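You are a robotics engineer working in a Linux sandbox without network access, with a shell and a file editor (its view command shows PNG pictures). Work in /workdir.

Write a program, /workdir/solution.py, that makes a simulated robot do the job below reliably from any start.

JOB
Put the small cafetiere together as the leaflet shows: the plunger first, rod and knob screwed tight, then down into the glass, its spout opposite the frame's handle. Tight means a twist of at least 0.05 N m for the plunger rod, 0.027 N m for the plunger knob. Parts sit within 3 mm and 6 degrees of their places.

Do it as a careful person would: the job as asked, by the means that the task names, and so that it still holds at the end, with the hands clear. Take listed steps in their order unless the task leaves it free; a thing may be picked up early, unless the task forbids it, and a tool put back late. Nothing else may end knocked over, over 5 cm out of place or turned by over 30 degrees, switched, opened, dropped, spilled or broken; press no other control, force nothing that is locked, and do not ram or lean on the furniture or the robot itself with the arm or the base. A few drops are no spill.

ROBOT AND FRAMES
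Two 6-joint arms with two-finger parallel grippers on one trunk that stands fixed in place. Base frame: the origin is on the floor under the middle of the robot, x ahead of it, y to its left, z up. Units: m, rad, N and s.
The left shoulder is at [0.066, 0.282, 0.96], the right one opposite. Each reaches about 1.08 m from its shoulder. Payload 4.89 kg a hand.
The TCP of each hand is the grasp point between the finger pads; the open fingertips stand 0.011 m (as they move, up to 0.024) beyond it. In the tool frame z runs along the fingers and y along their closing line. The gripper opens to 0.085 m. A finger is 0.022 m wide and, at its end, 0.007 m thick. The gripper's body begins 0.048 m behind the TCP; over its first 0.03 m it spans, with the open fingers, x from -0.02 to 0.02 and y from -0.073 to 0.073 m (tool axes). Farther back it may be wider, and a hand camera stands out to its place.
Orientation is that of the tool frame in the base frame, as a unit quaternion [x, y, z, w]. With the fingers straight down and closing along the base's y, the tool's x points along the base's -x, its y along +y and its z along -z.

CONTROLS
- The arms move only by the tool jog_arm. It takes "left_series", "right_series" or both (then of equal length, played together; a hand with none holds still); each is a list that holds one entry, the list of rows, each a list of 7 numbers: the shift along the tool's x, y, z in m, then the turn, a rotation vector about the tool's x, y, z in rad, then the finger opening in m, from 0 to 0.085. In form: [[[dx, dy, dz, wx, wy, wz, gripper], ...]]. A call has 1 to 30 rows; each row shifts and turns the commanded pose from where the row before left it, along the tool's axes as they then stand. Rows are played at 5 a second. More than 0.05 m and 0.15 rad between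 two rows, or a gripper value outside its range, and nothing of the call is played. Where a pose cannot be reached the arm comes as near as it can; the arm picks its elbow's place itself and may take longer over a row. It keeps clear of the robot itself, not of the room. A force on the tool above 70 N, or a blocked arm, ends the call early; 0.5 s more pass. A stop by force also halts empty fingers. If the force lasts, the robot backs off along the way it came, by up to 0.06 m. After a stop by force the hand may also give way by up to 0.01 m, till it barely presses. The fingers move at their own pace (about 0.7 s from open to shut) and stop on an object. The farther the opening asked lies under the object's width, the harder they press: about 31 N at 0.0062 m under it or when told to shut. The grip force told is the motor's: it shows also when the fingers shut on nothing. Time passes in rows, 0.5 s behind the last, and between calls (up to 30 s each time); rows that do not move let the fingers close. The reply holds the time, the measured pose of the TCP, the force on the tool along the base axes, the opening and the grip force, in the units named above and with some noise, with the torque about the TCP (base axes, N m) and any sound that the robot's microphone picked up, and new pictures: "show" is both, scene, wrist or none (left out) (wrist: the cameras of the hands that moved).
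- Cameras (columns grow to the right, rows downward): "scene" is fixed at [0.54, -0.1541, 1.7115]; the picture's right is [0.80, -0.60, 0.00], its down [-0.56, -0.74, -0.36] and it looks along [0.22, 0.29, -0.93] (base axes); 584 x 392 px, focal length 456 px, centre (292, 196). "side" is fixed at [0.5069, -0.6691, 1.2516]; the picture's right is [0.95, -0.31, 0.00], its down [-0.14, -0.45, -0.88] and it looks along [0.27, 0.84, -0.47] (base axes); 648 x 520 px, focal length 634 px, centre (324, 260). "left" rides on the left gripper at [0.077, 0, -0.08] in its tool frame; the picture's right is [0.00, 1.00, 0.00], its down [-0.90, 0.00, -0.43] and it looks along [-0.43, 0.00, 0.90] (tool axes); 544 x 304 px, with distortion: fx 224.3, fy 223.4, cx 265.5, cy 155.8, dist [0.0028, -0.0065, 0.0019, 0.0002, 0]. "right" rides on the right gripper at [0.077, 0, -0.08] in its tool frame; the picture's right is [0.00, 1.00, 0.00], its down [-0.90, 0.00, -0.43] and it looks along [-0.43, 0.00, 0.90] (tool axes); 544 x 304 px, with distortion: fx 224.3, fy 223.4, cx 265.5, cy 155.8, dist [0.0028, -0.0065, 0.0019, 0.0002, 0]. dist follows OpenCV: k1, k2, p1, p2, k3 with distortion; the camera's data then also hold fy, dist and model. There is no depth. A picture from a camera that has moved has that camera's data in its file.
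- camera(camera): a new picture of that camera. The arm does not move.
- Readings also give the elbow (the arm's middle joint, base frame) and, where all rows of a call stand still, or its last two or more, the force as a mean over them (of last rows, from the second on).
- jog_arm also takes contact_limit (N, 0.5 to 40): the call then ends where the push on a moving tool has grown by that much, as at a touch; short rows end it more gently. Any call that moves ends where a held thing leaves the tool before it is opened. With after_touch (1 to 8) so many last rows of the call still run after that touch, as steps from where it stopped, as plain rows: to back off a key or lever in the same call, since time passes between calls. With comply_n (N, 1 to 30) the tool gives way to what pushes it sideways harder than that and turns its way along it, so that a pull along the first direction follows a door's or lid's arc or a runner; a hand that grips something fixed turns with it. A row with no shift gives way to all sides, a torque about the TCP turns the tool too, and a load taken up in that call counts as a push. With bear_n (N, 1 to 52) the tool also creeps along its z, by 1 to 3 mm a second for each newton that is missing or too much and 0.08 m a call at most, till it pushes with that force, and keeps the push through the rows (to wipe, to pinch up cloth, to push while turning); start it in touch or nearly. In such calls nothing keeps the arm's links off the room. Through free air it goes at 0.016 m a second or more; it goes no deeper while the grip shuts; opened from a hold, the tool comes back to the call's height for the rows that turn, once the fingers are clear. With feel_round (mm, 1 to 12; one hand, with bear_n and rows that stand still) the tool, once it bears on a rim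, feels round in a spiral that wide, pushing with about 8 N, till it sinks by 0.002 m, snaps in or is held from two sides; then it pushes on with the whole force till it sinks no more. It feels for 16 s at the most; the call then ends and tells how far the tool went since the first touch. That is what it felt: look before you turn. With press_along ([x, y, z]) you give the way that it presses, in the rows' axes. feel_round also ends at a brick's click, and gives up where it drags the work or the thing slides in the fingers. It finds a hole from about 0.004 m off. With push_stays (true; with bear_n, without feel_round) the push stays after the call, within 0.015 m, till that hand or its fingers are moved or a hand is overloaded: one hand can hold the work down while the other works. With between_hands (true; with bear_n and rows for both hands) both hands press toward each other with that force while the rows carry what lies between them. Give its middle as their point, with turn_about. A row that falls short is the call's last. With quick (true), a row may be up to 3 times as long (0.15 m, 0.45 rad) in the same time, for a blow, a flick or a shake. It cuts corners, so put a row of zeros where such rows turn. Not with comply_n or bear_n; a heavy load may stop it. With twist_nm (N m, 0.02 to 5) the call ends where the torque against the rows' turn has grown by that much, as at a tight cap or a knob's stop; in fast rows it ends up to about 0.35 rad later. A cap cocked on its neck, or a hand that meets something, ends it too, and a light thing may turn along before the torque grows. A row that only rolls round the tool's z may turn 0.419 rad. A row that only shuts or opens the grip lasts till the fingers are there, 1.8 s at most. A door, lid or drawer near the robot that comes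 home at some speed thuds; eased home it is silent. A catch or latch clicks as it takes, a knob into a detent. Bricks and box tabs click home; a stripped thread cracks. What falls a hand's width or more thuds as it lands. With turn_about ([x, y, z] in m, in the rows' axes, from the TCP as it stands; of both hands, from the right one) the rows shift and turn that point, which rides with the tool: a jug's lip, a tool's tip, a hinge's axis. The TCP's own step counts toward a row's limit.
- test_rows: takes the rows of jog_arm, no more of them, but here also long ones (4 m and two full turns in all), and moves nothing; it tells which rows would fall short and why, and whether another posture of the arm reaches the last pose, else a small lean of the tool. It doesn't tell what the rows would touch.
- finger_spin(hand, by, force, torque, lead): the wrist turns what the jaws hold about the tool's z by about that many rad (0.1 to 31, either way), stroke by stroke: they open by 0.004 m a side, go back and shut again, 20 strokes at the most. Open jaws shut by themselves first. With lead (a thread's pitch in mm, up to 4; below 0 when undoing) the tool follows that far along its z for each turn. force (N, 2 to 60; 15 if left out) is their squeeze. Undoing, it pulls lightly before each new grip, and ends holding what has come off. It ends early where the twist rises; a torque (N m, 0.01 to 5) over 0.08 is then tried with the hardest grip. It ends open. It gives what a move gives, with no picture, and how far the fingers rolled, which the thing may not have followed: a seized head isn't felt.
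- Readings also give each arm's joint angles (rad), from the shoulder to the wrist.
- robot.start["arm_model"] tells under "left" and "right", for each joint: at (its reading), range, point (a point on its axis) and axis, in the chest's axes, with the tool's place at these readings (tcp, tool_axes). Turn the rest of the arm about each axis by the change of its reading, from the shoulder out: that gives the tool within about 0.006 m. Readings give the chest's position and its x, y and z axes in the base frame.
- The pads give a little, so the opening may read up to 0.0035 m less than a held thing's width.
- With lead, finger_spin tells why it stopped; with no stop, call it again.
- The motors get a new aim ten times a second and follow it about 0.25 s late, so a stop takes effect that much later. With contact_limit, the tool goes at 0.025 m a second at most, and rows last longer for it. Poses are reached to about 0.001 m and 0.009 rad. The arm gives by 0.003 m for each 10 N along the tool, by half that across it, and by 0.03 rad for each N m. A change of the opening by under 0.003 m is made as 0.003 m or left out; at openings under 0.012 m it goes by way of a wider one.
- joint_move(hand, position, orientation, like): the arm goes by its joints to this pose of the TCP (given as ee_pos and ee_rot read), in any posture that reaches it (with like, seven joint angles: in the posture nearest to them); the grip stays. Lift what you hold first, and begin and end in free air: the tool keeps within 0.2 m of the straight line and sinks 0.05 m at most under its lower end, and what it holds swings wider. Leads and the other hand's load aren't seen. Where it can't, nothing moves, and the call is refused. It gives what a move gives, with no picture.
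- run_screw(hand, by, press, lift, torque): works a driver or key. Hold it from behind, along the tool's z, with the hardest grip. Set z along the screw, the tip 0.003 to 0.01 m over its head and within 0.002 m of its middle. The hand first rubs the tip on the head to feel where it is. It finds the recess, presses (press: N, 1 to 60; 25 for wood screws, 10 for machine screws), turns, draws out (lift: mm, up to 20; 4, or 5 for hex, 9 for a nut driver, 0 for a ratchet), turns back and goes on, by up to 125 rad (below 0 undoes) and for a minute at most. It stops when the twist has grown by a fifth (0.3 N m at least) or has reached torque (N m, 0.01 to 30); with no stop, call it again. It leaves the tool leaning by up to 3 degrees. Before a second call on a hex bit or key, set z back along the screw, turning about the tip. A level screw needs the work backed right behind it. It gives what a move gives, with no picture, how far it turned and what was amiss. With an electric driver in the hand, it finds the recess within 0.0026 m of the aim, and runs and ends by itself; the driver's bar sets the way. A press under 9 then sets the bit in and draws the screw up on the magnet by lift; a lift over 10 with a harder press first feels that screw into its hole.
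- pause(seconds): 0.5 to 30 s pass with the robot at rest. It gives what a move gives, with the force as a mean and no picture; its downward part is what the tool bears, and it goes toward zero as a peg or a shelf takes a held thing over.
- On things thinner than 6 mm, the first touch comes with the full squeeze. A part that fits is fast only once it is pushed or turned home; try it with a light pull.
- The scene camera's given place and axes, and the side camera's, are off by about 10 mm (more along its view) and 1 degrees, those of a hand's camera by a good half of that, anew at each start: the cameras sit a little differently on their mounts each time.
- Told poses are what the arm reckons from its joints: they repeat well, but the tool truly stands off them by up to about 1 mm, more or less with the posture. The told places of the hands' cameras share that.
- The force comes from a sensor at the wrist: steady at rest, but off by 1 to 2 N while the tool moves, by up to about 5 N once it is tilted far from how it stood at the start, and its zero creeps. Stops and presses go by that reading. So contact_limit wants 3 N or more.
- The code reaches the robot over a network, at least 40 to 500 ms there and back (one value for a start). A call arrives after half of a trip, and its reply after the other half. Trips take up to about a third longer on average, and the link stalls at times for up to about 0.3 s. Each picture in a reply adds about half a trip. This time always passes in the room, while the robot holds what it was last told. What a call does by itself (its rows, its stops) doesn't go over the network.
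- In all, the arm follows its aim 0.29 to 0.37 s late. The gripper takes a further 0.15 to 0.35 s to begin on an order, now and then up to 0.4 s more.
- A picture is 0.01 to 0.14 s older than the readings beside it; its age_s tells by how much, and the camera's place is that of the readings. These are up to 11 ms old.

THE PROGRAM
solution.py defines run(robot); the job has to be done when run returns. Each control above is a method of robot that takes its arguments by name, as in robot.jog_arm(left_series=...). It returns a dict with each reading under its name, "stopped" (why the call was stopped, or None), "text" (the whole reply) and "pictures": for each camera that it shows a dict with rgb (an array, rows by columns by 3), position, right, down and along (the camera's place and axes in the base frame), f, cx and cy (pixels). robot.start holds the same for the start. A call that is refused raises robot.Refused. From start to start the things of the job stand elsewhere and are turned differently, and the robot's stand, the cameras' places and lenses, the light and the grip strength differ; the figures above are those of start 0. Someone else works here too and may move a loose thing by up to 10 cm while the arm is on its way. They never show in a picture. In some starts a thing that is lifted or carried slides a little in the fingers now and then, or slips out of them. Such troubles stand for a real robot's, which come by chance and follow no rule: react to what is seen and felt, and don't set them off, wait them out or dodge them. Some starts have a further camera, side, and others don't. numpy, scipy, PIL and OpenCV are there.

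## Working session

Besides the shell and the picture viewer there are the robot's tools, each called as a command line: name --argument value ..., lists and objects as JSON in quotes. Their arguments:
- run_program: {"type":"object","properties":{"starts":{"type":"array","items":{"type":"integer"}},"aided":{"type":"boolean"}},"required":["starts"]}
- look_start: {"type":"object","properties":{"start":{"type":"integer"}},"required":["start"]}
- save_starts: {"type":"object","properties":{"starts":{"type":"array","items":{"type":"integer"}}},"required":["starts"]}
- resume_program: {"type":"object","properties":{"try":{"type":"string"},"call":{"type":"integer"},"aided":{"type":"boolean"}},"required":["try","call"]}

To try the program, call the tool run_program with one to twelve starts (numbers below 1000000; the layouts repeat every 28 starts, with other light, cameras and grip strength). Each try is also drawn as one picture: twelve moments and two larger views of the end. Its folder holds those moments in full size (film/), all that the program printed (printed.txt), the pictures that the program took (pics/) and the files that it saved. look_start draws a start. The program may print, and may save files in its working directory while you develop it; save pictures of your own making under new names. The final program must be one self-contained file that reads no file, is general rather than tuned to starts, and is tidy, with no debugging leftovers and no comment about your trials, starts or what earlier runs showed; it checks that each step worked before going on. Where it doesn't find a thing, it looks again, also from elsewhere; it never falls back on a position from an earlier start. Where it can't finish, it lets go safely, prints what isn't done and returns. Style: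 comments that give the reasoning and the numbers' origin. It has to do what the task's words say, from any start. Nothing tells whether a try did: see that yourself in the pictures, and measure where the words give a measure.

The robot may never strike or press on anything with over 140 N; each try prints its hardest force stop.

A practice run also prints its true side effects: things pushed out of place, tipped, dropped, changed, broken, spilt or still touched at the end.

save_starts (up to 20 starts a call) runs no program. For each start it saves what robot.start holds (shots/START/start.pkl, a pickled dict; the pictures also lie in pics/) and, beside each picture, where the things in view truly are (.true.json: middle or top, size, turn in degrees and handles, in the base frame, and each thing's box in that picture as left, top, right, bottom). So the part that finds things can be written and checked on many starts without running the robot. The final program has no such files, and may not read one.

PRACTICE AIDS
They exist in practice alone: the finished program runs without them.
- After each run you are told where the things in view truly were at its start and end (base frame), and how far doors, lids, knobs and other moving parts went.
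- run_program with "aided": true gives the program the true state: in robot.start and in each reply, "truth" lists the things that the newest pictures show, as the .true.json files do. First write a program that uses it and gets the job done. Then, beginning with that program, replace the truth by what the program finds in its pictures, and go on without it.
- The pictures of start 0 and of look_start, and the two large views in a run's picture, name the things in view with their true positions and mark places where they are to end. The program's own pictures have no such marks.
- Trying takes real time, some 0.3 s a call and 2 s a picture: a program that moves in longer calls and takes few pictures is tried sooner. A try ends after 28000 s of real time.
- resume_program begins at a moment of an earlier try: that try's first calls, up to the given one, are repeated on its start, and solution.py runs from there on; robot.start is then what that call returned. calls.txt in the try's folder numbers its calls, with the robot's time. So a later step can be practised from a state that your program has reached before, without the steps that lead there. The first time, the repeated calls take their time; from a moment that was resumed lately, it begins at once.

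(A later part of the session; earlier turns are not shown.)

```bash
cd /workdir; cat src/c_scene.py src/d_arm.py
```

```text
# ---------------------------------------------------------------- the bench

CELL = 0.0025
GRID = np.stack(np.meshgrid(np.arange(0.45, 1.2, CELL), np.arange(-0.6, 0.85, CELL), [0.0], indexing="ij"), -1)[:, :, 0]
AHEAD = (GRID[..., 0] > 0.62) & (GRID[..., 0] < 1.0) & (np.abs(GRID[..., 1] - 0.1) < 0.45)   # surely bench


def on_grid(image, points):
    """Values of a map of the bench under points in the room."""
    cells = np.round((points[..., :2] - GRID[0, 0, :2]) / CELL).astype(int).clip(0, np.array(image.shape) - 1)
    return image[cells[..., 0], cells[..., 1]]


def distance_to(mask):
    """For each cell the distance to the mask; inside it the depth, as a negative number."""
    return CELL * (ndimage.distance_transform_edt(~mask) - ndimage.distance_transform_edt(mask))


def largest(mask):
    labels, count = ndimage.label(mask)
    return labels == 1 + np.argmax(np.bincount(labels.ravel(), minlength=count + 2)[1:])


def in_box(places, angle):
    """0 to 1: do these places (x + iy) lie on a board of the rack's size, 0.24 by 0.15, that is turned by the angle?"""
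    along = places * np.exp(-1j * angle)
    return np.clip(0.5 + np.minimum(0.12 - np.abs(along.real), 0.075 - np.abs(along.imag)) / CELL, 0, 1).astype(np.float32)


def tint(view, points):
    """Brightness, warmth (red over blue) and green at these points, as logarithms relative to the
    bench in the same picture: that takes out each camera's exposure and colour cast."""
    basis = np.array([[1 / 3, 1, -0.5], [1 / 3, 0, 1], [1 / 3, -1, -0.5]])
    if view.bench is None:
        bench = view.colours((GRID + UP * TABLE)[AHEAD][::23])
        bench = bench if np.isfinite(bench).any() else view.rgb.reshape(-1, 3)
        view.bench = np.nanmedian(np.log(bench + 8) @ basis, axis=0)
    return np.log(view.colours(points) + 8) @ basis - view.bench


class Survey:
    """Several views of the bench, laid onto level planes: what lies at a plane's height
    falls on the same spot in all of them, and everything else is smeared out."""

    def __init__(self, views):
        self.views = views
        self.field = functools.lru_cache(maxsize=None)(self.edge_field)

    def edge_field(self, z):
        """Per cell a complex number: the edge's strength, and twice the angle of its normal."""
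        total = seen = 0
        for view in self.views:
            pixels = view.project(GRID + UP * z)
            gx, gy, slope, free = (view.sample(a, pixels) for a in (view.gx, view.gy, view.slope, view.free))
            rate = (np.gradient(pixels, axis=0) + 1j * np.gradient(pixels, axis=1)).astype(np.complex64)
            angle = ((gx * rate[..., :1] + gy * rate[..., 1:]) ** 2).sum(axis=-1)
            clear = np.maximum(slope - 1.5 * view.noise, 0)
            total = total + free * clear / (clear + 1.5 * view.noise) * angle / (np.abs(angle) + 1e-9)
            seen = seen + free
        return total / np.maximum(seen, 2)

    def rings(self, shape, foot):
        """Per cell: how well the shape's widest circles show there, its foot at this height."""
        x, y = CELL * np.mgrid[-18:19, -18:19]
        ring = np.exp(-((np.hypot(x, y) - shape.radius) / CELL) ** 2)
        kernel = ring / ring.sum() * np.exp(2j * np.arctan2(y, x))
        heights = foot + shape.profile[shape.profile[:, 0] == shape.radius, 1]
        field = np.mean([self.field(round(z / 0.005) * 0.005) for z in heights], axis=0)
        return sum(cv2.filter2D(part(field), -1, part(kernel)) for part in (np.real, np.imag))

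    def front_edge(self):
        """Where the bench begins: the x of the longest straight edge that runs across in front."""
        rows, columns = np.arange(10, 140)[:, None], np.arange(100, 400)       # x to 0.8, y from -0.35 to 0.4
        edges = self.field(TABLE).real
        score = [edges[rows + np.round(slant * (columns - 250)).astype(int), columns].mean(axis=1)
                 for slant in np.linspace(-0.06, 0.06, 25)]
        return GRID[rows[np.max(score, axis=0).argmax(), 0], 0, 0]


def surface(thing, views):
    """How the thing's top looks: brightness, warmth and green (see tint), and how strongly
    the colour changes four times round the axis, as the cross plate's spokes make it do."""
    shape, a = thing.shape, np.linspace(0, 2 * np.pi, 48, endpoint=False)
    r = shape.radius * np.linspace(0.4, 0.75, 4)[:, None]
    upper = shape.profile[len(shape.profile) - 1 - shape.profile[::-1, 0].argmax():][::-1]
    points = thing.world(np.stack([r * np.cos(a), r * np.sin(a), np.interp(r, *upper.T) + 0 * a], -1))
    looks, power = [], 0
    for view in views:
        colours = tint(view, points)
        if np.isfinite(colours).all():
            looks.append(np.median(colours, axis=(0, 1)))
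            # Squared, the waves of real spokes add up over the views, light or dark; those of highlights do not.
            waves = np.fft.rfft(colours.mean(axis=0), axis=0)[2:] ** 2
            power = power + waves.sum(axis=1) / (np.abs(waves).sum() + 1e-9)
    return (*np.median(looks, axis=0), np.abs(power[[2, 6]]).sum() / np.abs(power).sum()) if looks else None


def mark(thing, views):
    """The bearing of the frame's black handle, or of the glass's red scale, which runs down
    from its spout; and how much darker or redder than the rest of the circle it is."""
    if thing.name == FRAME:
        line, channel, most = [(50, 82), (58, 82), (66, 81), (74, 74), (76, 62), (75, 50), (74, 38)], 0, 1.0
    else:
        line, channel, most = [(34.3, z) for z in range(44, 110, 6)], 2, 0.15
    (r, z), a = np.array(line).T[..., None] / 1000, np.radians(np.arange(360))
    points = thing.world(np.stack([r * np.cos(a), r * np.sin(a), z + 0 * a], -1))
    total = count = 1e-9
    for view in views:
        signs = -tint(view, points)[..., channel]
        # A view counts by how far apart it shows neighbouring bearings, across the mark.
        pixels = view.project(points)
        along, round_it = unit(np.gradient(pixels, axis=0) + 1e-9), np.roll(pixels, 1, axis=1) - pixels
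        weights = np.abs(along[..., 0] * round_it[..., 1] - along[..., 1] * round_it[..., 0]) * np.isfinite(signs)
        if weights.any():
            total = total + (weights * np.nan_to_num(signs - np.nanmedian(signs)).clip(-most, most)).sum(axis=0)
            count = count + weights.sum(axis=0)
    round_it = total / (count + 0.2 * np.mean(count)) + np.zeros(360)
    round_it = ndimage.gaussian_filter1d(round_it - np.median(round_it), 2, mode="wrap")
    peak, near = round_it.argmax(), np.arange(-15, 16)
    weights = np.maximum(round_it[(peak + near) % 360] - 0.55 * round_it[peak], 1e-9)
    return np.radians(peak + near @ weights / weights.sum()), round_it[peak] / most


def with_handle(frame, views):
    """Fit the frame with its handle, both where that was thought to be and where it looks darkest."""
    bearings = [mark(frame, views)[0], *([frame.bearing] if frame.handled else [])]
    fits = [locate(frame.facing(b + d), views, 0.003) for b in bearings for d in (-0.06, 0, 0.06)]
    return max(fits, key=lambda t: t.support)


def under_lid(glass, view):
    """The view, less what the lid and the knob on this glass hide."""
    skin = glass.shape.skin()
    return view.without(glass.world(skin[skin[:, 2] >= LID])) if glass.shape is FILLED else view


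def in_front(view, thing, bearing):
    """Is the camera close in front of this side of the thing? From farther round than
    35 degrees, the glass's scale merges with its silhouette and seems to lie elsewhere."""
    ahead, beside = (turn(-UP * bearing) @ (view.eye - thing.foot))[:2]
    return 0.07 < ahead < 0.16 and abs(beside) < 0.7 * ahead


def spout_bearing(glass, view):
    """The spout's bearing, if the view has it in front. A shift of 0.6 mm would pass for
    a degree, so the glass is fitted in this very view, which cancels the camera's error."""
    glass = fit(glass, [view])
    bearing, clear = mark(glass, [under_lid(glass, view)])
    return bearing if clear > 0.3 and in_front(view, glass, bearing) else None


def handle_bearing(frame, glass, view):
    """The bearing of the handle round the glass that stands in the frame, if the view shows it clearly."""
    glass = fit(glass, [view])
    frame, views = frame.moved(level(glass.foot, TABLE)), [under_lid(glass, view)]
    freedom = np.diag([0.0005, 0.0005, 0, 0, 0, 0.1])          # the glass has little play in there
    frame = max((fit(frame.facing(frame.bearing + d), views, freedom) for d in (-0.06, 0, 0.06)), key=lambda t: t.support)
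    darkest, clear = mark(frame, views)
    return frame.bearing if clear > 0.45 and abs(wrap(darkest - frame.bearing)) < 0.15 else None


def likeness(thing, views):
    """0 to 1: does what lies there look like this part? Outlines alone cannot tell the
    discs apart, nor the two lids. Each limit lies midway between the looks it parts."""
    if thing.shape is not SHAPES[thing.name]:
        margin = 9.0                       # what has been put together is told by its outline
    elif thing.name in (GLASS, FRAME):
        margin = (mark(thing, views)[1] - (0.4 if thing.name == FRAME else 0.12)) / 0.04
    elif (look := surface(thing, views)) is None:
        margin = -1.0
    else:
        bright, warm, green, four = look
        # Steel in a shadow is as dark as the black parts, but warmer, so the two are added.
        light, gold, cross = (bright + warm + 0.18) / 0.06, (green - 0.12) / 0.03, (four - 0.28) / 0.04
        margin = {CROSS: min(cross, -gold), FINE: gold, COARSE: -light - (cross > 0), SPIRAL: min(light, -gold, -cross),
                  STRAINER: -light, DOME: min(light, -gold), KNOB: -light - 3.5}.get(thing.name, 9)
    return float(1 / (1 + np.exp(-np.clip(margin, -9, 9))))


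class Bench:
    """What stands where: the job's parts, the rack, the side wall, and whatever else is not bare bench."""

    def __init__(self):
        self.things, self.pegs = {}, []
        self.front = self.wall = self.bare = self.rack = self.strange = None

    def chart(self, survey):
        """Map the bare bench, its edges and the wooden rack."""
        plain, wood, seen = (np.zeros(GRID.shape[:2]) for _ in range(3))
        for view in survey.views:
            bright, warm, _ = np.moveaxis(tint(view, GRID + UP * TABLE), -1, 0)
            slope = view.sample(cv2.blur(view.slope, (3, 3)), view.project(GRID + UP * TABLE))
            plain += (np.abs(warm) < 0.14) & (bright > -0.7) & (bright < 0.35) & (slope < 3 * view.noise + 1)
            bright, warm, _ = np.moveaxis(tint(view, GRID + UP * BOARD), -1, 0)
            wood += (warm > 0.22) & (bright > -0.2)            # it has about 0.5, half of that where overexposed
            seen += np.isfinite(warm)
        self.front = survey.front_edge()
        on_bench = GRID[..., 0] > self.front
        # A shadow or a tall thing covers a spot in some views only, so two plain sightings prove it bare.
        self.bare = largest(ndimage.binary_opening((plain >= np.clip(seen / 2, 1, 2)) & on_bench, iterations=2))
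        self.wall = np.percentile([GRID[0, row.nonzero()[0][-1], 1] for row in self.bare if row.any()], 75)
        # The rack is the rectangle of its size that holds the most wood.
        wood = wood / np.maximum(seen, 1) * (on_bench & ndimage.binary_dilation(AHEAD, iterations=30))
        line = CELL * np.arange(-58, 59)
        boxes = [in_box(line[:, None] + 1j * line, angle) for angle in np.radians(np.arange(0, 180, 1.5))]
        held = np.array([cv2.filter2D(wood.astype(np.float32), -1, box, borderType=cv2.BORDER_CONSTANT) for box in boxes])
        box, *cell = np.unravel_index(held.argmax(), held.shape)
        self.rack = distance_to(in_box((GRID - GRID[tuple(cell)])[..., :2] @ (1, 1j), np.radians(1.5 * box)) > 0.5)

    def rest(self, name, points):
        """The height of this part's foot where it rests level at these places."""
        on_rack = {FINE: PEGS, COARSE: PEGS, SPIRAL: PEGS, ROD: TABLE + 0.004}.get(name, BOARD)
        return np.where(on_grid(self.rack, points) < 0, on_rack, TABLE)

    def place(self, thing, views, spread):
        """Fit a part that rests near this place. One that lies across the rack's edge may lean on it."""
        guesses = [thing]
        edge = on_grid(self.rack, thing.foot)
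        if thing.name in LEANERS and thing.shape is SHAPES[thing.name] and -0.01 < edge < thing.shape.radius + 0.005:
            a = np.linspace(0, 2 * np.pi, 24, endpoint=False)
            round_it = np.c_[np.cos(a), np.sin(a), 0 * a]
            away = unit(on_grid(self.rack, thing.foot + 0.01 * round_it) @ round_it)
            guesses += [thing.moved(level(thing.foot, TABLE + thing.shape.radius * np.sin(lean)), unit(UP + away * np.tan(lean)))
                        for lean in (0.1, 0.25, 0.4)]
        fits = [locate(g, views, spread) for g in guesses]
        return max(fits, key=lambda t: t.support - 0.03 * (t.axis[2] < 1 - 1e-6))

    def find(self, name, shape, survey, others, near=None, lift=0.0):
        """The part, fitted at the likeliest of the places where its circles show; None if none will do.
        near is where it was last seen, lift how far over the bench it stands."""
        rest = self.rest(name, GRID) + lift
        score = sum((rest == z) * survey.rings(shape, z) for z in np.unique(rest))
        if name in LEANERS:
            beside = (self.rack > 0) & (self.rack < shape.radius)
            score = np.maximum(score, 1.5 * beside * survey.rings(shape, (TABLE + BOARD) / 2))
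        # Parts lie on the rack or amid bare bench, which rules out the leaflets' drawings of them.
        score *= (self.rack < 0) | ((distance_to(self.bare) < 0.05) & (GRID[..., 0] > self.front))
        score *= (self.rack < 0) | (name != ROD)
        if near is not None:
            score *= np.hypot(*(GRID - near).T[:2]).T < 0.15
        for other in others:
            score *= np.hypot(*(GRID - other.foot).T[:2]).T > max(other.shape.radius, shape.radius)
        peaks = np.argwhere((score == ndimage.maximum_filter(score, 13)) & (score > 0.02))
        best, most = None, 0.2
        for cell in sorted(map(tuple, peaks), key=lambda cell: -score[cell])[:8]:
            thing = self.place(Thing(name, level(GRID[cell], rest[cell]), shape=shape), survey.views, 0.006)
            merit = thing.support * likeness(thing, survey.views)
            if merit > most:
                best, most = thing, merit
        return best

    def columns(self, ignore=()):
        return [c for name, thing in self.things.items() if name not in ignore for c in thing.columns()] + self.pegs

    def mark_strange(self):
        """All that covers the bench and is no part of the job is strange, and is kept clear of."""
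        known = self.rack < 0.02
        for x, y, radius, top in self.columns():
            known |= np.hypot(GRID[..., 0] - x, GRID[..., 1] - y) < radius + 0.025 + 0.3 * (top - TABLE)
        strange = ~self.bare & ~known & (GRID[..., 0] > self.front + 0.03)
        self.strange = distance_to(ndimage.binary_opening(strange, iterations=3))

    def clearance(self, points, ignore=()):
        """How far the nearest obstacle is from each point. Heights are known better
        than places, so the room above a thing counts double, that above the rack threefold."""
        z = points[:, 2]
        strange = on_grid(self.strange, points)
        # A strange thing is taken to be 0.05 high at its edge and to rise twice as fast as it
        # widens, up to 0.28: that covers the mill's parts and the leaning leaflets.
        room = np.maximum(strange, (z - TABLE - np.minimum(0.05 - 2 * np.minimum(strange, 0), 0.28)) / 2)
        room = np.minimum(room, self.wall - points[:, 1])
        room = np.minimum(room, np.maximum(on_grid(self.rack, points), 3 * (z - BOARD)))
        room = np.minimum(room, np.where(z < TABLE, z - TABLE, np.inf))
        for x, y, radius, top in self.columns(ignore):
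            room = np.minimum(room, np.maximum(np.hypot(points[:, 0] - x, points[:, 1] - y) - radius, 2 * (z - top)))
        return room


# ---------------------------------------------------------------- the arms

DOWN = np.diag([-1.0, 1.0, -1.0])      # fingers straight down, the camera on the robot's side
ROLL = 2.9                             # the wrist rolls 3.05 either way; this much is used
STRETCH = 0.803                        # upper arm and forearm span 0.817; this keeps the elbow bent


class Pose:
    """Where a hand's TCP is and how its tool axes lie."""

    def __init__(self, tcp, tool):
        self.tcp, self.tool = np.array(tcp, float), tool

    def shifted(self, shift):
        return Pose(self.tcp + shift, self.tool)

    def swung(self, pivot, angle):
        """Turned about the vertical through the pivot; clockwise from above is negative."""
        swing = turn(UP * angle)
        return Pose(pivot + swing @ (self.tcp - pivot), swing @ self.tool)

    def world(self, points):
        return self.tcp + points @ self.tool.T


def tool_axes(heading, pitch=0.0, bank=0.0):
    """Fingers down, then pitched forward, away from the camera's side, then turned to the heading."""
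    return turn(UP * heading) @ turn([bank, -pitch, 0]) @ DOWN


@functools.lru_cache(maxsize=None)
def gripper_points(opening):
    """Points on the hand's surface, close enough together that the rod cannot slip between them."""
    points = []
    for block in gripper_blocks(opening):
        for axis in range(3):
            spacing = 0.008 if block[..., 2].min() > -0.02 else 0.013
            count = 2 + int(np.linalg.norm(np.diff(block[tuple(slice(None, None, n - 1) for n in block.shape[:3])],
                                                   axis=axis), axis=-1).max() / spacing)
            block = np.linspace(*np.moveaxis(block, axis, 0), count, axis=axis)
        outer = np.ones(block.shape[:3], bool)
        outer[1:-1, 1:-1, 1:-1] = False
        points.append(block[outer])
    return np.vstack(points)


class Hold:
    """How a part sits in a hand: its foot and its axis in the tool frame, and how far it could slide down
    there. Once it is gripped, also the opening on it, the opening that frees it, and the hand's pose then."""

    def __init__(self, thing, foot, axis, slack):
        self.thing, self.foot, self.axis, self.slack = thing, foot, unit(axis), slack
        self.width = self.wide = self.origin = None

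    def pose(self, foot, heading, axis=UP):
        """The hand's pose that has the part at this place."""
        tool = tipped(axis) @ turn(UP * heading) @ tipped(DOWN @ self.axis).T @ DOWN
        return Pose(foot - tool @ self.foot, tool)

    def part(self, pose):
        return self.thing.moved(pose.world(self.foot), pose.tool @ self.axis)

    def skin(self):
        """The part's surface in the tool frame, both as it was gripped and slid down."""
        points = self.foot + self.thing.shape.skin() @ (DOWN @ tipped(DOWN @ self.axis)).T
        return np.vstack([points, points - self.slack * self.axis])


class Arm:
    """One arm: its reach, the pose it was last told, and its readings."""

    def __init__(self, robot, name):
        self.robot, self.name, self.side = robot, name, 1 if name == "left" else -1
        self.base = np.add(robot.start["chest position"], robot.start["arm_model"][name]["point"][0])
        self.rest = Pose([0.43, 0.33 if self.side > 0 else -0.46, 1.08], DOWN)     # off the bench; a wall stands on the left
        self.read(robot.start)
        self.told, self.gap, self.hold = self.pose, min(self.opening, 0.085), None
        picture = robot.start["pictures"][name]
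        self.eye = (picture["position"] - self.pose.tcp) @ self.pose.tool
        self.eye_axes = self.pose.tool.T @ np.array([picture[k] for k in ("right", "down", "along")]).T
        self.mount = np.zeros(6)

    def read(self, reply):
        key = self.name + "_"
        self.pose = Pose(reply[key + "ee_pos"], Rotation.from_quat(reply[key + "ee_rot"]).as_matrix())
        self.force, self.opening = np.array(reply[key + "contact_force"]), reply[key + "opening"]

    def view(self, reply=None):
        """A picture of this hand's camera; a still row brings the readings that go with it."""
        reply = reply or self.robot.jog_arm(**{self.name + "_series": [self.rows([self.gap])]}, show="wrist")
        self.read(reply)
        self.picture = reply["pictures"][self.name]
        return self.preview()

    def preview(self):
        """The last picture as if taken now: it tells what a picture would hide."""
        view = View(self.picture, self)
        if self.hold:
            view.hide(self.pose.world(self.hold.skin()))
        return view

    def posture(self, pose):
        """Inverse kinematics with the link lengths of arm_model. Gives whether the pose is within
        reach, the arm's bearing, the wrist's roll and the middles of wrist and forearm."""
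        wrist = pose.tcp - 0.242 * pose.tool[:, 2]
        span = max(apart(wrist, self.base), 0.2)
        bearing = np.arctan2(*(wrist - self.base)[1::-1]) + self.side * np.arcsin(0.1333 / span)
        across = np.array([-np.sin(bearing), np.cos(bearing), 0])
        hinge = np.cross(pose.tool[:, 2], across)
        bend, hinge = np.linalg.norm(hinge), unit(hinge)      # bend 0: the wrist is singular
        roll = np.arctan2(np.cross(-hinge, pose.tool[:, 0]) @ pose.tool[:, 2], -hinge @ pose.tool[:, 0])
        inner = wrist - 0.1 * hinge
        end = inner + self.side * 0.1333 * across
        reached = 0.3 < np.linalg.norm(end - self.base) < STRETCH and abs(roll) < ROLL + 0.03 and bend > 0.55
        links = [wrist + 0.08 * pose.tool[:, 2], wrist, inner, (inner + end) / 2, end, end + 0.1 * unit(self.base - end)]
        return reached, bearing, roll, np.array(links)

    def reaches(self, *poses):
        return all(self.posture(pose)[0] for pose in poses)

    def upright(self, tcp, roll):
        """The pose with the fingers straight down and the wrist at this roll."""
        return Pose(tcp, tool_axes(self.posture(Pose(tcp, DOWN))[1] - roll))

    def height(self, pose):
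        """The height of the held part's foot at this pose."""
        return self.hold.part(pose).foot[2]

    def line(self, start, end, speed=0.045, pivot=np.zeros(3)):
        """The poses of the rows from start to end. Heading and lean change evenly, so a held part stays
        upright, and the heading goes the way round that the wrist's roll allows. The pivot, a point
        of the tool frame, moves straight."""
        ends = []
        for pose in (start, end):
            lean = tipped(-pose.tool[:, 2])
            heading = rotvec(lean.T @ pose.tool @ DOWN)[2]
            bank, pitch, _ = turn(-UP * heading) @ rotvec(lean) * (1, -1, 1)
            _, bearing, roll, _ = self.posture(pose)
            ends.append(np.array([*pose.world(pivot), bearing - roll + wrap(heading - bearing + roll), pitch, bank]))
        change = ends[1] - ends[0]
        angle = np.hypot(change[3] * (1 + 0.1 * np.abs(ends[0][4:]).sum()), np.abs(change[4:]).sum())
        count = 1 + int(max(np.linalg.norm(change[:3]) / speed, angle / 0.135))   # rows end at 0.05 m, 0.15 rad
        poses = [Pose(p[:3], tool_axes(*p[3:])) for p in np.linspace(*ends, count + 1)[1:]]
        return [pose.shifted(-pose.tool @ pivot) for pose in poses]

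    @staticmethod
    def rolls(start, angle):
        """This pose of an upright hand, and the rows that roll it from there; such a row may turn 0.419."""
        return [start.swung(start.tcp, a) for a in np.linspace(0, angle, 2 + int(abs(angle) / 0.41))]

    def rows(self, steps):
        """Rows for a list of poses and finger openings. Each row starts where the rounded
        rows before it really lead, so the rounding never adds up."""
        rows = []
        for step in steps:
            shift = spin = np.zeros(3)
            if isinstance(step, Pose):
                shift = np.round((step.tcp - self.told.tcp) @ self.told.tool, 4)
                spin = np.round(rotvec(self.told.tool.T @ step.tool), 3)
                if abs(spin[2]) > 0.15:                    # a long row may only roll
                    shift, spin = np.zeros(3), spin * UP
                self.told = Pose(self.told.world(shift), self.told.tool @ turn(spin))
            else:
                self.gap = step
            rows.append([float(v) for v in (*shift, *spin, self.gap)])
        return rows

    def play(self, steps, **options):
        """Go through the steps. Returns why the robot stopped early, or None."""
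        for first in range(0, len(steps), 30):
            reply = self.robot.jog_arm(**{self.name + "_series": [self.rows(steps[first:first + 30])]}, **options)
            self.read(reply)
            if reply["stopped"]:
                self.told = self.pose          # after a stop the robot holds the pose it got to
                return reply["stopped"]
        return None

    def go(self, *goals, **way):
        """Move through free air and come to rest; a goal is a pose or a finger opening.
        A still row at each goal keeps the lagging arm from cutting the corner."""
        steps, last = [], self.told
        for goal in goals:
            steps += self.line(last, goal, **way) + [goal] if isinstance(goal, Pose) else [goal]
            last = goal if isinstance(goal, Pose) else last
        stopped = self.play(steps)
        # The robot's own aim is never told, so rows are reckoned on from where the hand has come to rest.
        self.told = self.pose
        if stopped or np.linalg.norm(self.pose.tcp - last.tcp) > 0.012:
            raise Trouble(f"the {self.name} hand did not get where it was sent ({stopped})")

    def settle(self, goal):
        """Go there, and take out the error that the readings then show, also at the far end of a held part."""
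        self.go(goal, speed=0.02)
        tip = self.hold.foot if self.hold else np.zeros(3)
        if np.linalg.norm(goal.world(tip) - self.pose.world(tip)) > 0.0003:
            self.go(goal)

    def lower(self, depth, speed=0.0015, limit=3.5):
        """Go down by this much, or until something is touched; tells whether. The stop takes 0.3 s,
        and the arm gives 1 mm for about 2 N, so each mm of a row adds about 3 N to the limit."""
        return self.play(self.line(self.told, self.told.shifted(-UP * depth), speed), contact_limit=limit) is not None

    def press(self, force, zero):
        """Bear down with this force; zero is the sensor's reading in free air. Arm and pads
        give 1 mm for 2 to 4 N, so steps of 1 mm for each 3.5 N missing do not overshoot."""
        for _ in range(5):
            missing = force - (self.force[2] - zero)
            if missing < 0.8:
                break
            self.play([self.told.shifted(-UP * min(missing / 3500, 0.003)), self.gap, self.gap])

    def ease(self):
        """The pose that takes the push off again."""
        return Pose(level(self.told.tcp, self.pose.tcp[2]), self.told.tool)

    def swing(self, pivot, angle, step, **options):
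        """Turn clockwise about the vertical through the pivot; tells whether the twist stopped it."""
        count = int(np.ceil(angle / step))
        spin = np.round(-angle / count * UP @ self.told.tool, 3)
        reply = self.robot.jog_arm(**{self.name + "_series": [[[0.0, 0.0, 0.0, *map(float, spin), self.gap]] * count]},
                                   turn_about=[float(v) for v in (pivot - self.told.tcp) @ self.told.tool], **options)
        self.read(reply)
        swing = turn(self.told.tool @ spin * count)
        self.told = self.pose if reply["stopped"] else Pose(pivot + swing @ (self.told.tcp - pivot), swing @ self.told.tool)
        return bool(reply["stopped"])
```

```bash
cd /workdir; cat src/e_plan.py; sed -n 1,260p src/f_job.py
```

```text
# ---------------------------------------------------------------- grips and ways

class Grip:
    """How a part is taken (mm). low: the fingers' lowest corner over its foot. width: what the
    opening then reads. wide: the opening on the way there. pitches: the leans of the hand that
    may be used, best first. deep: how far up the pads it lies, where not at their very end."""

    def __init__(self, low, width, wide, pitches, deep=0):
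        self.low, self.width, self.wide, self.deep = np.array([low, width, wide, deep]) / 1000
        self.pitches = pitches
        self.shut = max(self.width - 0.007, 0.0) if self.width > 0.03 else 0.0   # 6.2 mm under: full force

    def hold(self, thing, pitch):
        axis = UP @ tool_axes(0, pitch)
        # A pitched pad is lowest at one corner, so the part goes near that corner.
        corner = 0.0 if self.deep else 0.011 * np.sign(pitch)
        touch = np.array([np.clip(0.03 * pitch, -0.007, 0.007) * (not self.deep), 0, fingertip(self.width) - self.deep])
        low = max(self.low, TABLE + 0.0006 - thing.foot[2]) + (touch[0] - corner) * axis[0]
        return Hold(thing, touch - low * axis, axis, min(thing.shape.height - self.low, 0.03))


LEANS = (0, -0.3, 0.3, -0.55, 0.55, -0.75, 0.75, -0.95, 0.9)     # a pitched hand reaches farther
DISC = Grip(-4, 58.8, 69, (0, -0.2, 0.2, -0.4, 0.4, 0.6))
GRIPS = {
    FINE: DISC, COARSE: DISC, SPIRAL: DISC,
    ROD: Grip(102, 6, 30, (0, 0.18, -0.18, 0.35, -0.35, 0.55)),
    # With a pitch of 0.55 the rod passes the palm, and the lid can be led all the way down.
    STRAINER: Grip(17.5, 18.7, 40, (0.55, 0.7, *LEANS[:4], *LEANS[-2:])),
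    DOME: Grip(15.5, 22.3, 42, (0.55, 0.7, *LEANS[:4], *LEANS[-2:])),
    KNOB: Grip(3, 24, 42, LEANS),
    # From above the pads would meet the lid; from the side they take the glass under it and over the frame.
    GLASS: Grip(103, 67, 85, (0.95, -0.95, 0.8, -0.8, 1.15), deep=13),
    FRAME: Grip(76, 75, 85, LEANS),
}
# Grips on the standing plunger. The rod's thin shaft slips in the pads at 0.05 N m, its socket holds 0.08.
SOCKET = Grip(23, 12.7, 28, (0.68, 0.6))
BY_SHAFT = Grip(120, 6, 30, LEANS)
BY_KNOB = Grip(161, 24, 42, LEANS)
HEADINGS = np.radians(np.arange(0, 360, 15))


class Planner:
    """Chooses hands, grips and ways that are within reach and clear of everything."""

    def __init__(self, arms, bench):
        self.arms, self.bench = arms, bench
        self.tried = []                    # the grips (part, arm, heading) of this step; a retry prefers others

    def room(self, arm, pose, opening, ignore=(), load=None):
        """The least clearance of hand, arm and load at this pose; below zero where out of reach."""
        reached, _, _, links = arm.posture(pose)
        other = next(a for a in self.arms if a is not arm)     # it waits at its rest; two wrists need 0.2 between them
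        if not reached or min(apart(link, other.rest.tcp) for link in links) < 0.2:
            return -1.0
        hand = gripper_points(round(opening, 3))
        # The hand's body and its camera are known only to about 6 mm; the arm's links are 0.1 thick.
        points = pose.world(hand) - UP * 0.006 * (hand[:, 2:] < -0.04)
        if load:
            points = np.vstack([points, pose.world(load.skin())])
        return min(self.bench.clearance(points, ignore).min(), self.bench.clearance(links - 0.03 * UP).min() - 0.05)

    def above(self, pose, height, load=None):
        """The pose, raised until hand and load are over this height."""
        points = np.vstack([gripper_points(0.03), *([load.skin()] if load else [])])
        return pose.shifted(UP * max(height - pose.world(points)[:, 2].min(), 0))

    def aloft(self, pose, load=None):
        """The pose, raised over every part, so that it is safe even if one has been moved."""
        tops = [t.top for name, t in self.bench.things.items() if not load or name != load.thing.name]
        return self.above(pose, max(tops) + 0.015, load)

    def costs(self, arm, hold, grip, place, ignore, swing=0.0, load=None):
        """For each heading, how awkward it is to have the part at this place (inf: impossible).
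        swing is how far the hand must be able to turn clockwise from there."""
        costs = np.full(len(HEADINGS), np.inf)
        for i, heading in enumerate(HEADINGS):
            pose = hold.pose(place.foot, heading, place.axis)
            if arm.reaches(self.aloft(pose, load).shifted(0.005 * UP)):
                room = self.room(arm, pose, grip.wide, ignore)
                if room > 0.004:
                    costs[i] = 0.03 / min(room, 0.03) + 0.1 * abs(arm.posture(pose)[2])
        turns = int(np.ceil(swing / HEADINGS[1]))
        return np.max([np.roll(costs, k) for k in range(turns + 1)], axis=0)

    def transfer(self, thing, grip, target, onto=None, swing=0.0):
        """The best arm, hold and two headings to take the thing and bring it to the target.
        If the target has a bearing, the thing is turned as near to it as the arm allows. None if there are none."""
        best, least = None, np.inf
        for arm, (rank, pitch) in itertools.product(self.arms, enumerate(grip.pitches)):
            if 0.5 * rank + 2 > least:
                continue
            hold = grip.hold(thing, pitch)
            take = self.costs(arm, hold, grip, thing, [thing.name], swing if target is thing else 0, hold)
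            put = take if target is thing else self.costs(arm, hold, grip, target, [thing.name, onto], swing, hold)
            change = HEADINGS - HEADINGS[:, None]
            if target is not thing and target.bearing is not None:
                miss = np.maximum(np.abs(wrap(thing.bearing + change - target.bearing)) - HEADINGS[1] / 2, 0)
                extra = 6 * (miss > 0) + 12 * miss
                put = np.max([put, np.roll(put, 1), np.roll(put, -1)], axis=0)     # room to trim the heading
                if apart(thing.foot, target.foot) < 0.01:          # turned on the spot, through all the headings between
                    for (i, j), angle in np.ndenumerate(wrap(change)):
                        between = np.linspace(0, angle, len(HEADINGS)) / HEADINGS[1]
                        extra[i, j] += take[(i + between.round().astype(int)) % len(HEADINGS)].max()
            else:
                extra = 0.1 * np.abs(wrap(change))
            if thing.bearing is not None:      # no finger is to come within 30 degrees of the handle, better none of the spout
                take = np.where(np.abs(np.sin(HEADINGS - thing.bearing)) > 0.87, take + (np.inf if thing.handled else 12), take)
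            for name, used, heading in self.tried:
                take = take + (name == thing.name and used is arm) * (np.abs(wrap(HEADINGS - heading)) < 0.5)
            total = take[:, None] + put + extra + 0.5 * rank + 0.5 * apart(arm.told.tcp, thing.foot)
            for i, j in zip(*np.unravel_index(np.argsort(total, axis=None)[:40], total.shape)):
                ends = hold.pose(thing.foot, HEADINGS[i], thing.axis), hold.pose(target.foot, HEADINGS[j], target.axis)
                if total[i, j] < least and self.way(arm, *ends, hold) and self.way(arm, arm.told, ends[0]):
                    best, least = (arm, hold, HEADINGS[i], HEADINGS[j]), total[i, j]
        return best

    def way(self, arm, start, goal, load=None):
        """Poses that lead the hand straight up, across over all the parts, and down to the goal; None if none do."""
        first, last = self.aloft(start, load), self.aloft(goal, load)
        while not arm.reaches(first) and first.tcp[2] > start.tcp[2]:
            first = first.shifted(-0.005 * UP)
        ignore = [load.thing.name] if load else []
        for back in (0, 0.1, 0.2):         # nearer to the robot there is room to turn the hand
            drawn = [p.shifted(back * unit(level(arm.base - p.tcp, 0)) + 0.01 * UP) for p in (first, last) if back]
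            way = [first, *drawn, last]
            if all(self.room(arm, pose, max(arm.gap, 0.04), ignore, load) > 0.004
                   for a, b in zip(way, way[1:]) for pose in arm.line(a, b)):
                return [*way, goal]
        return None

    def route(self, arm, goal):
        """The way from where the hand is, less the poses that would not move it."""
        if not (way := self.way(arm, arm.told, goal, arm.hold)):
            raise Trouble(f"the {arm.name} hand has no clear way")
        return [pose for pose, before in zip(way, [arm.told, *way])
                if np.linalg.norm(pose.tcp - before.tcp) + np.abs(pose.tool - before.tool).sum() > 1e-3]

    def viewpoint(self, arm, pose, thing):
        """The pose near this one, and as high, from which the camera sees most of the thing."""
        view = arm.preview()
        seen = thing.moved(view.tcp + view.tool @ ((thing.foot - pose.tcp) @ pose.tool), view.tool @ (thing.axis @ pose.tool))
        ahead = unit(np.cross(pose.tool[:, 1], UP))
        shifts = [a * ahead + b * np.cross(UP, ahead) for a in np.arange(-0.21, 0.061, 0.03) for b in (0, -0.05, 0.05, -0.1, 0.1)]
        shares = np.array([view.share(seen, view.tool @ (shift @ pose.tool)) for shift in shifts])
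        merits = shares + 0.5 * (shares > 0.4) - 3 * np.linalg.norm(shifts, axis=1)
        ignore = [arm.hold.thing.name] if arm.hold else []
        for i in np.argsort(merits)[::-1]:
            spot = pose.shifted(shifts[i])
            passes = spot, self.aloft(spot, arm.hold), pose.shifted(shifts[i] / 2)
            if all(self.room(arm, p, arm.gap, ignore, arm.hold) > 0.012 for p in passes) and self.way(arm, arm.told, spot, arm.hold):
                return spot
        return pose

    def free_spots(self, thing):
        """Up to ten places for the thing, 0.035 apart, with room all round and within reach; the best first."""
        spots = GRID[::4, ::4].reshape(-1, 3) + UP * TABLE
        spots = np.vstack([level(thing.foot, TABLE), spots[(spots[:, 0] < 0.95) & (np.abs(spots[:, 1]) < 0.5)]])
        size = 0.085 if thing.name == FRAME else max(thing.shape.radius, 0.03)
        near, far = np.sort([np.hypot(*(spots - arm.base).T[:2]) for arm in self.arms], axis=0)
        low, high = (self.bench.clearance(spots + UP * z, [thing.name]) for z in (0.001, 0.07))
        inside = spots[:, 0] - self.bench.front
        # An upright hand reaches 0.87 from its shoulder's axis at the knob's height, a pitched one 0.97.
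        merit = np.minimum(low - size, 0.04) + 0.5 * np.minimum(high, 0.13) + 0.5 * np.minimum(inside, 0.1) - (near > 0.86)
        if thing.name == CROSS:                # both hands work on it, and leaving it where it is saves a move
            merit -= 0.5 * np.maximum(far - 0.86, 0) + (far > 0.96)
            merit[0] += 0.025 * (thing.foot[2] < TABLE + 0.001)
        else:
            merit -= 0.5 * np.linalg.norm(spots - spots[0], axis=1)
        merit[np.minimum(low, inside - 0.005) < size + 0.018] = -np.inf
        best = []
        while len(best) < 10 and np.isfinite(merit.max()):
            best.append(spots[merit.argmax()])
            merit[np.linalg.norm(spots - best[-1], axis=1) < 0.035] = -np.inf
        return best


# ---------------------------------------------------------------- the job

# Survey stops: the left hand, the right hand, the opening. The pads hide another part of the picture at each.
SURVEY = [((0.70, 0.35), (0.70, -0.02), 0.085), ((0.70, 0.15), (0.70, -0.25), 0.06),
          ((0.85, 0.15), (0.85, -0.25), 0.02), ((0.85, 0.35), (0.81, -0.02), 0.04)]
# Offsets (mm) to try when a part lands on its post instead of over it; the holes have about 1 mm of play.
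PECKS = [(0, 0)] + [(r * np.cos(a), r * np.sin(a)) for r, n in ((1.1, 6), (2.2, 10)) for a in 2 * np.pi * np.arange(n) / n]
FOUND = 0.28                   # a part's outline gets a support of 0.35 and more, bare bench and clutter under 0.25
THREAD = 46.0                  # both threads are 5 mm long at a pitch of 0.8 mm: 39 rad, and up to a turn to catch
TIGHT = 0.06                   # N m: over both the rod's 0.05 and the knob's 0.027
SWING = 0.75                   # the turn for tightening: the twist builds up within 0.3 rad


class Job:
    def __init__(self, robot):
        self.robot = robot
        self.arms = [Arm(robot, "left"), Arm(robot, "right")]
        self.bench = Bench()
        self.planner = Planner(self.arms, self.bench)
        self.fitted = []                   # the parts that are in their places; the cross plate stands for the plunger
        self.unsure = None                 # the part that is on its way there, but has not been seen there
        self.turned = {ROD: 0.0, KNOB: 0.0}
        self.fresh = False                 # whether the present step began with a survey

    @property
    def things(self):
        return self.bench.things

    @property
    def framed(self):
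        return GLASS in self.fitted

    def shape(self, name):
        """A part's shape with all that has been put on it or into it."""
        if name == CROSS:
            return built([part for part in self.fitted if part in SEATS])
        return FILLED if name == GLASS and CROSS in self.fitted else SHAPES[name]

    def grip(self, name):
        """How to carry a part as it now is."""
        if name != CROSS:
            return GRIPS[name]
        if ROD in self.fitted:
            return BY_KNOB if KNOB in self.fitted else BY_SHAFT
        return Grip(1000 * SEATS[[FINE, COARSE, SPIRAL, ROD][len(self.fitted)]] + 3, 5, 22, LEANS)      # by the stud

    # ------------------------------------------------------------ looking

    def tour(self, nudge):
        """Pictures of the whole bench from both hands, which go round it side by side."""
        views = [[], []]
        for *spots, gap in SURVEY:
            goals = [Pose([x + nudge, y - nudge, 1.0], DOWN) for x, y in spots]
            lines = [arm.line(arm.told, goal) for arm, goal in zip(self.arms, goals)]
            count = max(5, *map(len, lines)) + 2
            for first in range(0, count, 30):
                series = {}
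                for arm, line in zip(self.arms, lines):
                    arm.gap = gap
                    series[arm.name + "_series"] = [arm.rows((line + line[-1:] * count)[first:min(first + 30, count)])]
                reply = self.robot.jog_arm(**series, show="wrist")
            for arm, own in zip(self.arms, views):
                own.append(arm.view(reply))
                arm.told = arm.pose if reply["stopped"] else arm.told
        return views

    def find(self, survey):
        """All that stands on the bench by itself, and the names of the parts that were not found."""
        # The plainest parts are looked for first, which leaves fewer places for the faint ones.
        names = [n for n in (FINE, COARSE, FRAME, KNOB, STRAINER, CROSS, SPIRAL, ROD, DOME)
                 if n not in self.fitted and not (n == FRAME and self.framed)] + [GLASS]
        found = {}
        for name in sorted(names, key=lambda n: self.shape(n) is SHAPES[n]):
            near = None if self.shape(name) is SHAPES[name] else self.things[name].foot
            if thing := self.bench.find(name, self.shape(name), survey, found.values(), near, FRAME_FLOOR * self.framed):
                found[name] = thing
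        return found, [name for name in names if name not in found]

    def survey(self):
        """Find every part that is still loose; look again from other places while one is missing."""
        for arm in self.arms if self.things else ():
            self.park(arm)
        for nudge in (0, -0.04, -0.08):
            left, right = self.tour(nudge)
            if self.bench.bare is None:
                calibrate(left), calibrate(right)
            survey = Survey(left + right)
            self.bench.chart(survey)
            found, missing = self.find(survey)
            if missing and self.unsure:        # then that part may be in its place after all
                self.fitted.append(self.unsure)
                found, others = self.find(survey)
                if others or not self.sits(self.unsure, found, survey.views):
                    self.fitted.pop()
                else:
                    missing = []
            self.note('survey', missing, *[f'{n[:9]}{n[10:11]}{self.err(t)}{t.support:.2f}' for n, t in found.items()])  #DEV
            if not missing:
                self.adopt(found, survey.views)
                return
        raise Trouble("cannot find the " + ", the ".join(missing))

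    def adopt(self, found, views):
        """Go on with the parts as a survey found them. A glass that has not moved keeps its
        bearing: that was measured from nearer, or before the plunger hid half of the scale."""
        glass = found[GLASS]
        if self.framed or self.things and apart(glass.foot, self.things[GLASS].foot) < 0.01:
            glass.bearing = self.things[GLASS].bearing
        else:
            glass.bearing = mark(glass, [under_lid(glass, view) for view in views])[0]
        found[FRAME] = self.things[FRAME].moved(level(glass.foot, TABLE)) if self.framed else with_handle(found[FRAME], views)
        self.bench.things, self.unsure, self.fresh = found, None, True
        self.bench.mark_strange()
        self.bearings()  #DEV

    def measure(self, name, views, spread):
        """Fit a part anew in these views."""
        before, view = self.things[name], views[0]
        thing = locate(before, views, spread)
        shift = apart(thing.foot, before.foot)
        self.note('look', name, 'moved', ((thing.foot - before.foot) * 1e3).round(1), 'sup', round(thing.support, 2), 'share', round(views[0].outline(thing)[3], 2), 'err', self.err(thing))  #DEV
        # From a hand on its side a rim's distance cannot be told, only whether the part is still there.
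        flat = name in (GLASS, FRAME) and view.tool[2, 2] > -0.7
        if flat and view.outline(before)[3] < 0.3:
            return
        # A faint outline will do right where the part was.
        if thing.support < FOUND * (0.5 if flat or shift < 0.004 else 1) or flat and shift > 0.012:
            raise Trouble(f"the {name} is not where it was")
        if not flat:
            self.things[name] = thing

    def look(self, arm, name, spread):
        """Measure a part from where the hand is. Returns the view."""
        view = arm.view()
        if arm.hold:
            self.check_hold(arm)
        self.measure(name, [view], spread)
        return view

    def face(self, name, angle=0.0):
        """A view of the glass or the frame, this far round from its spout or handle, or as near as the arm reaches."""
        foot, side = self.things[name].foot, turn(UP * (self.things[name].bearing + angle))
        arm, other = sorted(self.arms, key=lambda a: apart(a.base, foot))
        self.park(other)
        for out in (0.04, 0.01, -0.03):
            spot = foot + out * side[:, 0]
            spot += max(apart(spot, arm.base) - 0.85, 0) * unit(level(arm.base - spot, 0))
            roll = arm.posture(Pose(spot, side @ tool_axes(np.pi)))[2]
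            pose = self.planner.aloft(arm.upright(spot, np.clip(roll, -ROLL, ROLL)))
            if self.planner.room(arm, pose, arm.gap) > 0.012 and self.planner.way(arm, arm.told, pose):
                arm.go(*self.planner.route(arm, pose))
                break
        return arm.view()

    def refine(self, name, bearing):
        """Take in a new bearing of spout or handle. Old and new are good to about 1 degree each, so
        where they agree the middle is best; a difference of over 4 degrees is a real turn."""
        change = wrap(bearing - self.things[name].bearing)
        self.things[name].bearing += change * (1 if abs(change) > 0.07 else 0.5)
        self.note('   refine', name, round(np.degrees(bearing) % 360, 1), round(np.degrees(change), 1))  #DEV

    def spout_miss(self):
        """How far the glass has yet to turn. Where the arm cannot get in front of the
        spout, its last bearing stands, with the turns that the glass has had since."""
        for angle in (0, 1, -1, 2, -2, 3):
            view = self.face(GLASS, angle)
            self.measure(GLASS, [view], 0.02)
            glass = self.things[GLASS]
            if (bearing := spout_bearing(glass, view)) is not None:
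                self.refine(GLASS, bearing)
            if bearing is not None or angle == 0 and not in_front(view, glass, glass.bearing):
                break
        if self.framed:
            self.things[FRAME].foot = level(glass.foot, TABLE)
            if (bearing := handle_bearing(self.things[FRAME], glass, self.face(FRAME))) is not None:
                self.refine(FRAME, bearing)
        self.bearings()  #DEV
        return wrap(self.things[FRAME].bearing + np.pi - glass.bearing)

    def look_round(self, view, name):
        """Someone may have moved one of the part's neighbours, perhaps into the hand's way."""
        for other in self.things.values():
            held = any(arm.hold and arm.hold.thing.name == other.name for arm in self.arms)
            if not held and 0.02 < apart(other.foot, self.things[name].foot) < 0.25 and view.outline(other)[3] > 0.7:
                support = locate(other, [view], 0.006).support
                self.note('      neighbour', other.name, round(view.outline(other)[3], 2), round(support, 2))  #DEV
                if support < 0.6 * FOUND:
                    raise Trouble(f"the {other.name} is not where it was")

    def sits(self, name, things, views):
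        """Does this part show in its place?"""
        if name == GLASS:
            return apart(things[GLASS].foot, self.things[FRAME].foot) < 0.01
        part = Thing(DOME, things[GLASS].foot + LID * UP) if name == CROSS else Thing(name, things[CROSS].foot + SEATS[name] * UP)
        self.note('   sits', name, round(locate(part, views, 0.003).support, 2))  #DEV
        return locate(part, views, 0.003).support > FOUND

    def check_hold(self, arm):
        """Is the part still in the fingers?"""
        if arm.opening < arm.hold.width - 0.002:
            name, arm.hold = arm.hold.thing.name, None
            raise Trouble(f"the {name} slipped out of the fingers")
        self.inhand(arm)  #DEV

    # ------------------------------------------------------------ moving

    def park(self, arm):
        """Out of the other hand's way, and away from the bench."""
        if np.linalg.norm(arm.told.tcp - arm.rest.tcp) > 0.02:
            arm.go(*self.planner.route(arm, arm.rest))

    def visit(self, arm, name, pose_at):
        """Bring the hand close over a part, looking at it first from aloft, then from near.
        pose_at gives the hand's working pose for the part as it was last seen."""
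        self.park(next(other for other in self.arms if other is not arm))
        thing = self.things[name]
        arm.go(*self.planner.route(arm, self.planner.viewpoint(arm, self.planner.aloft(pose_at(thing), arm.hold), thing)))
        view = self.look(arm, name, 0.02)
        if not self.fresh:
            self.look_round(view, name)
        thing = self.things[name]
        near = self.planner.viewpoint(arm, self.planner.above(pose_at(thing), thing.top + 0.015, arm.hold), thing)
        arm.go(Pose(level(near.tcp, max(near.tcp[2], arm.told.tcp[2])), near.tool), near)
        self.look(arm, name, 0.003)
        pose = pose_at(self.things[name])
        arm.settle(Pose(level(pose.tcp, arm.told.tcp[2]), pose.tool))
        return self.things[name]

    def grasp(self, arm, hold, heading, grip):
        """Look at the part, go down round it and shut the fingers. Returns the force sensor's zero there."""
        name, arm.gap = hold.thing.name, grip.wide
        self.planner.tried.append((name, arm, heading))
        thing = hold.thing = self.visit(arm, name, lambda t: hold.pose(t.foot, heading, t.axis))
        pose = hold.pose(thing.foot, heading, thing.axis)
        if arm.lower(arm.told.tcp[2] - pose.tcp[2] - 0.002, speed=0.005, limit=7):
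            raise Trouble(f"the fingers met something on their way down to the {name}")
        arm.told = arm.pose
        arm.go(pose)
        zero = arm.force[2]
        arm.go(grip.shut)
        hold.width, hold.origin, hold.wide = arm.opening, arm.told, grip.wide
        if abs(hold.width - grip.width) > 0.0035:
            arm.go(grip.wide)
            raise Trouble(f"the fingers shut to {hold.width:.4f} m at the {name}, which is {grip.width:.4f} m wide")
        return zero

    def lift(self, move, grip):
        """Pick a part up as planned."""
        arm, hold, here, _ = move
        self.note('take', hold.thing.name, arm.name, 'pitch', round(np.arcsin(-hold.axis[0]), 2), np.degrees(move[2:]).round())  #DEV
        self.grasp(arm, hold, here, grip)
        arm.hold = hold
        self.held(arm)  #DEV
        arm.go(arm.told.shifted(0.02 * UP), speed=0.01)
        if abs(hold.thing.foot[2] - PEGS) < 0.002:
            self.bench.pegs.append((*hold.thing.foot[:2], 0.006, PEGS + 0.015))

    def shift(self, name, spots):
```

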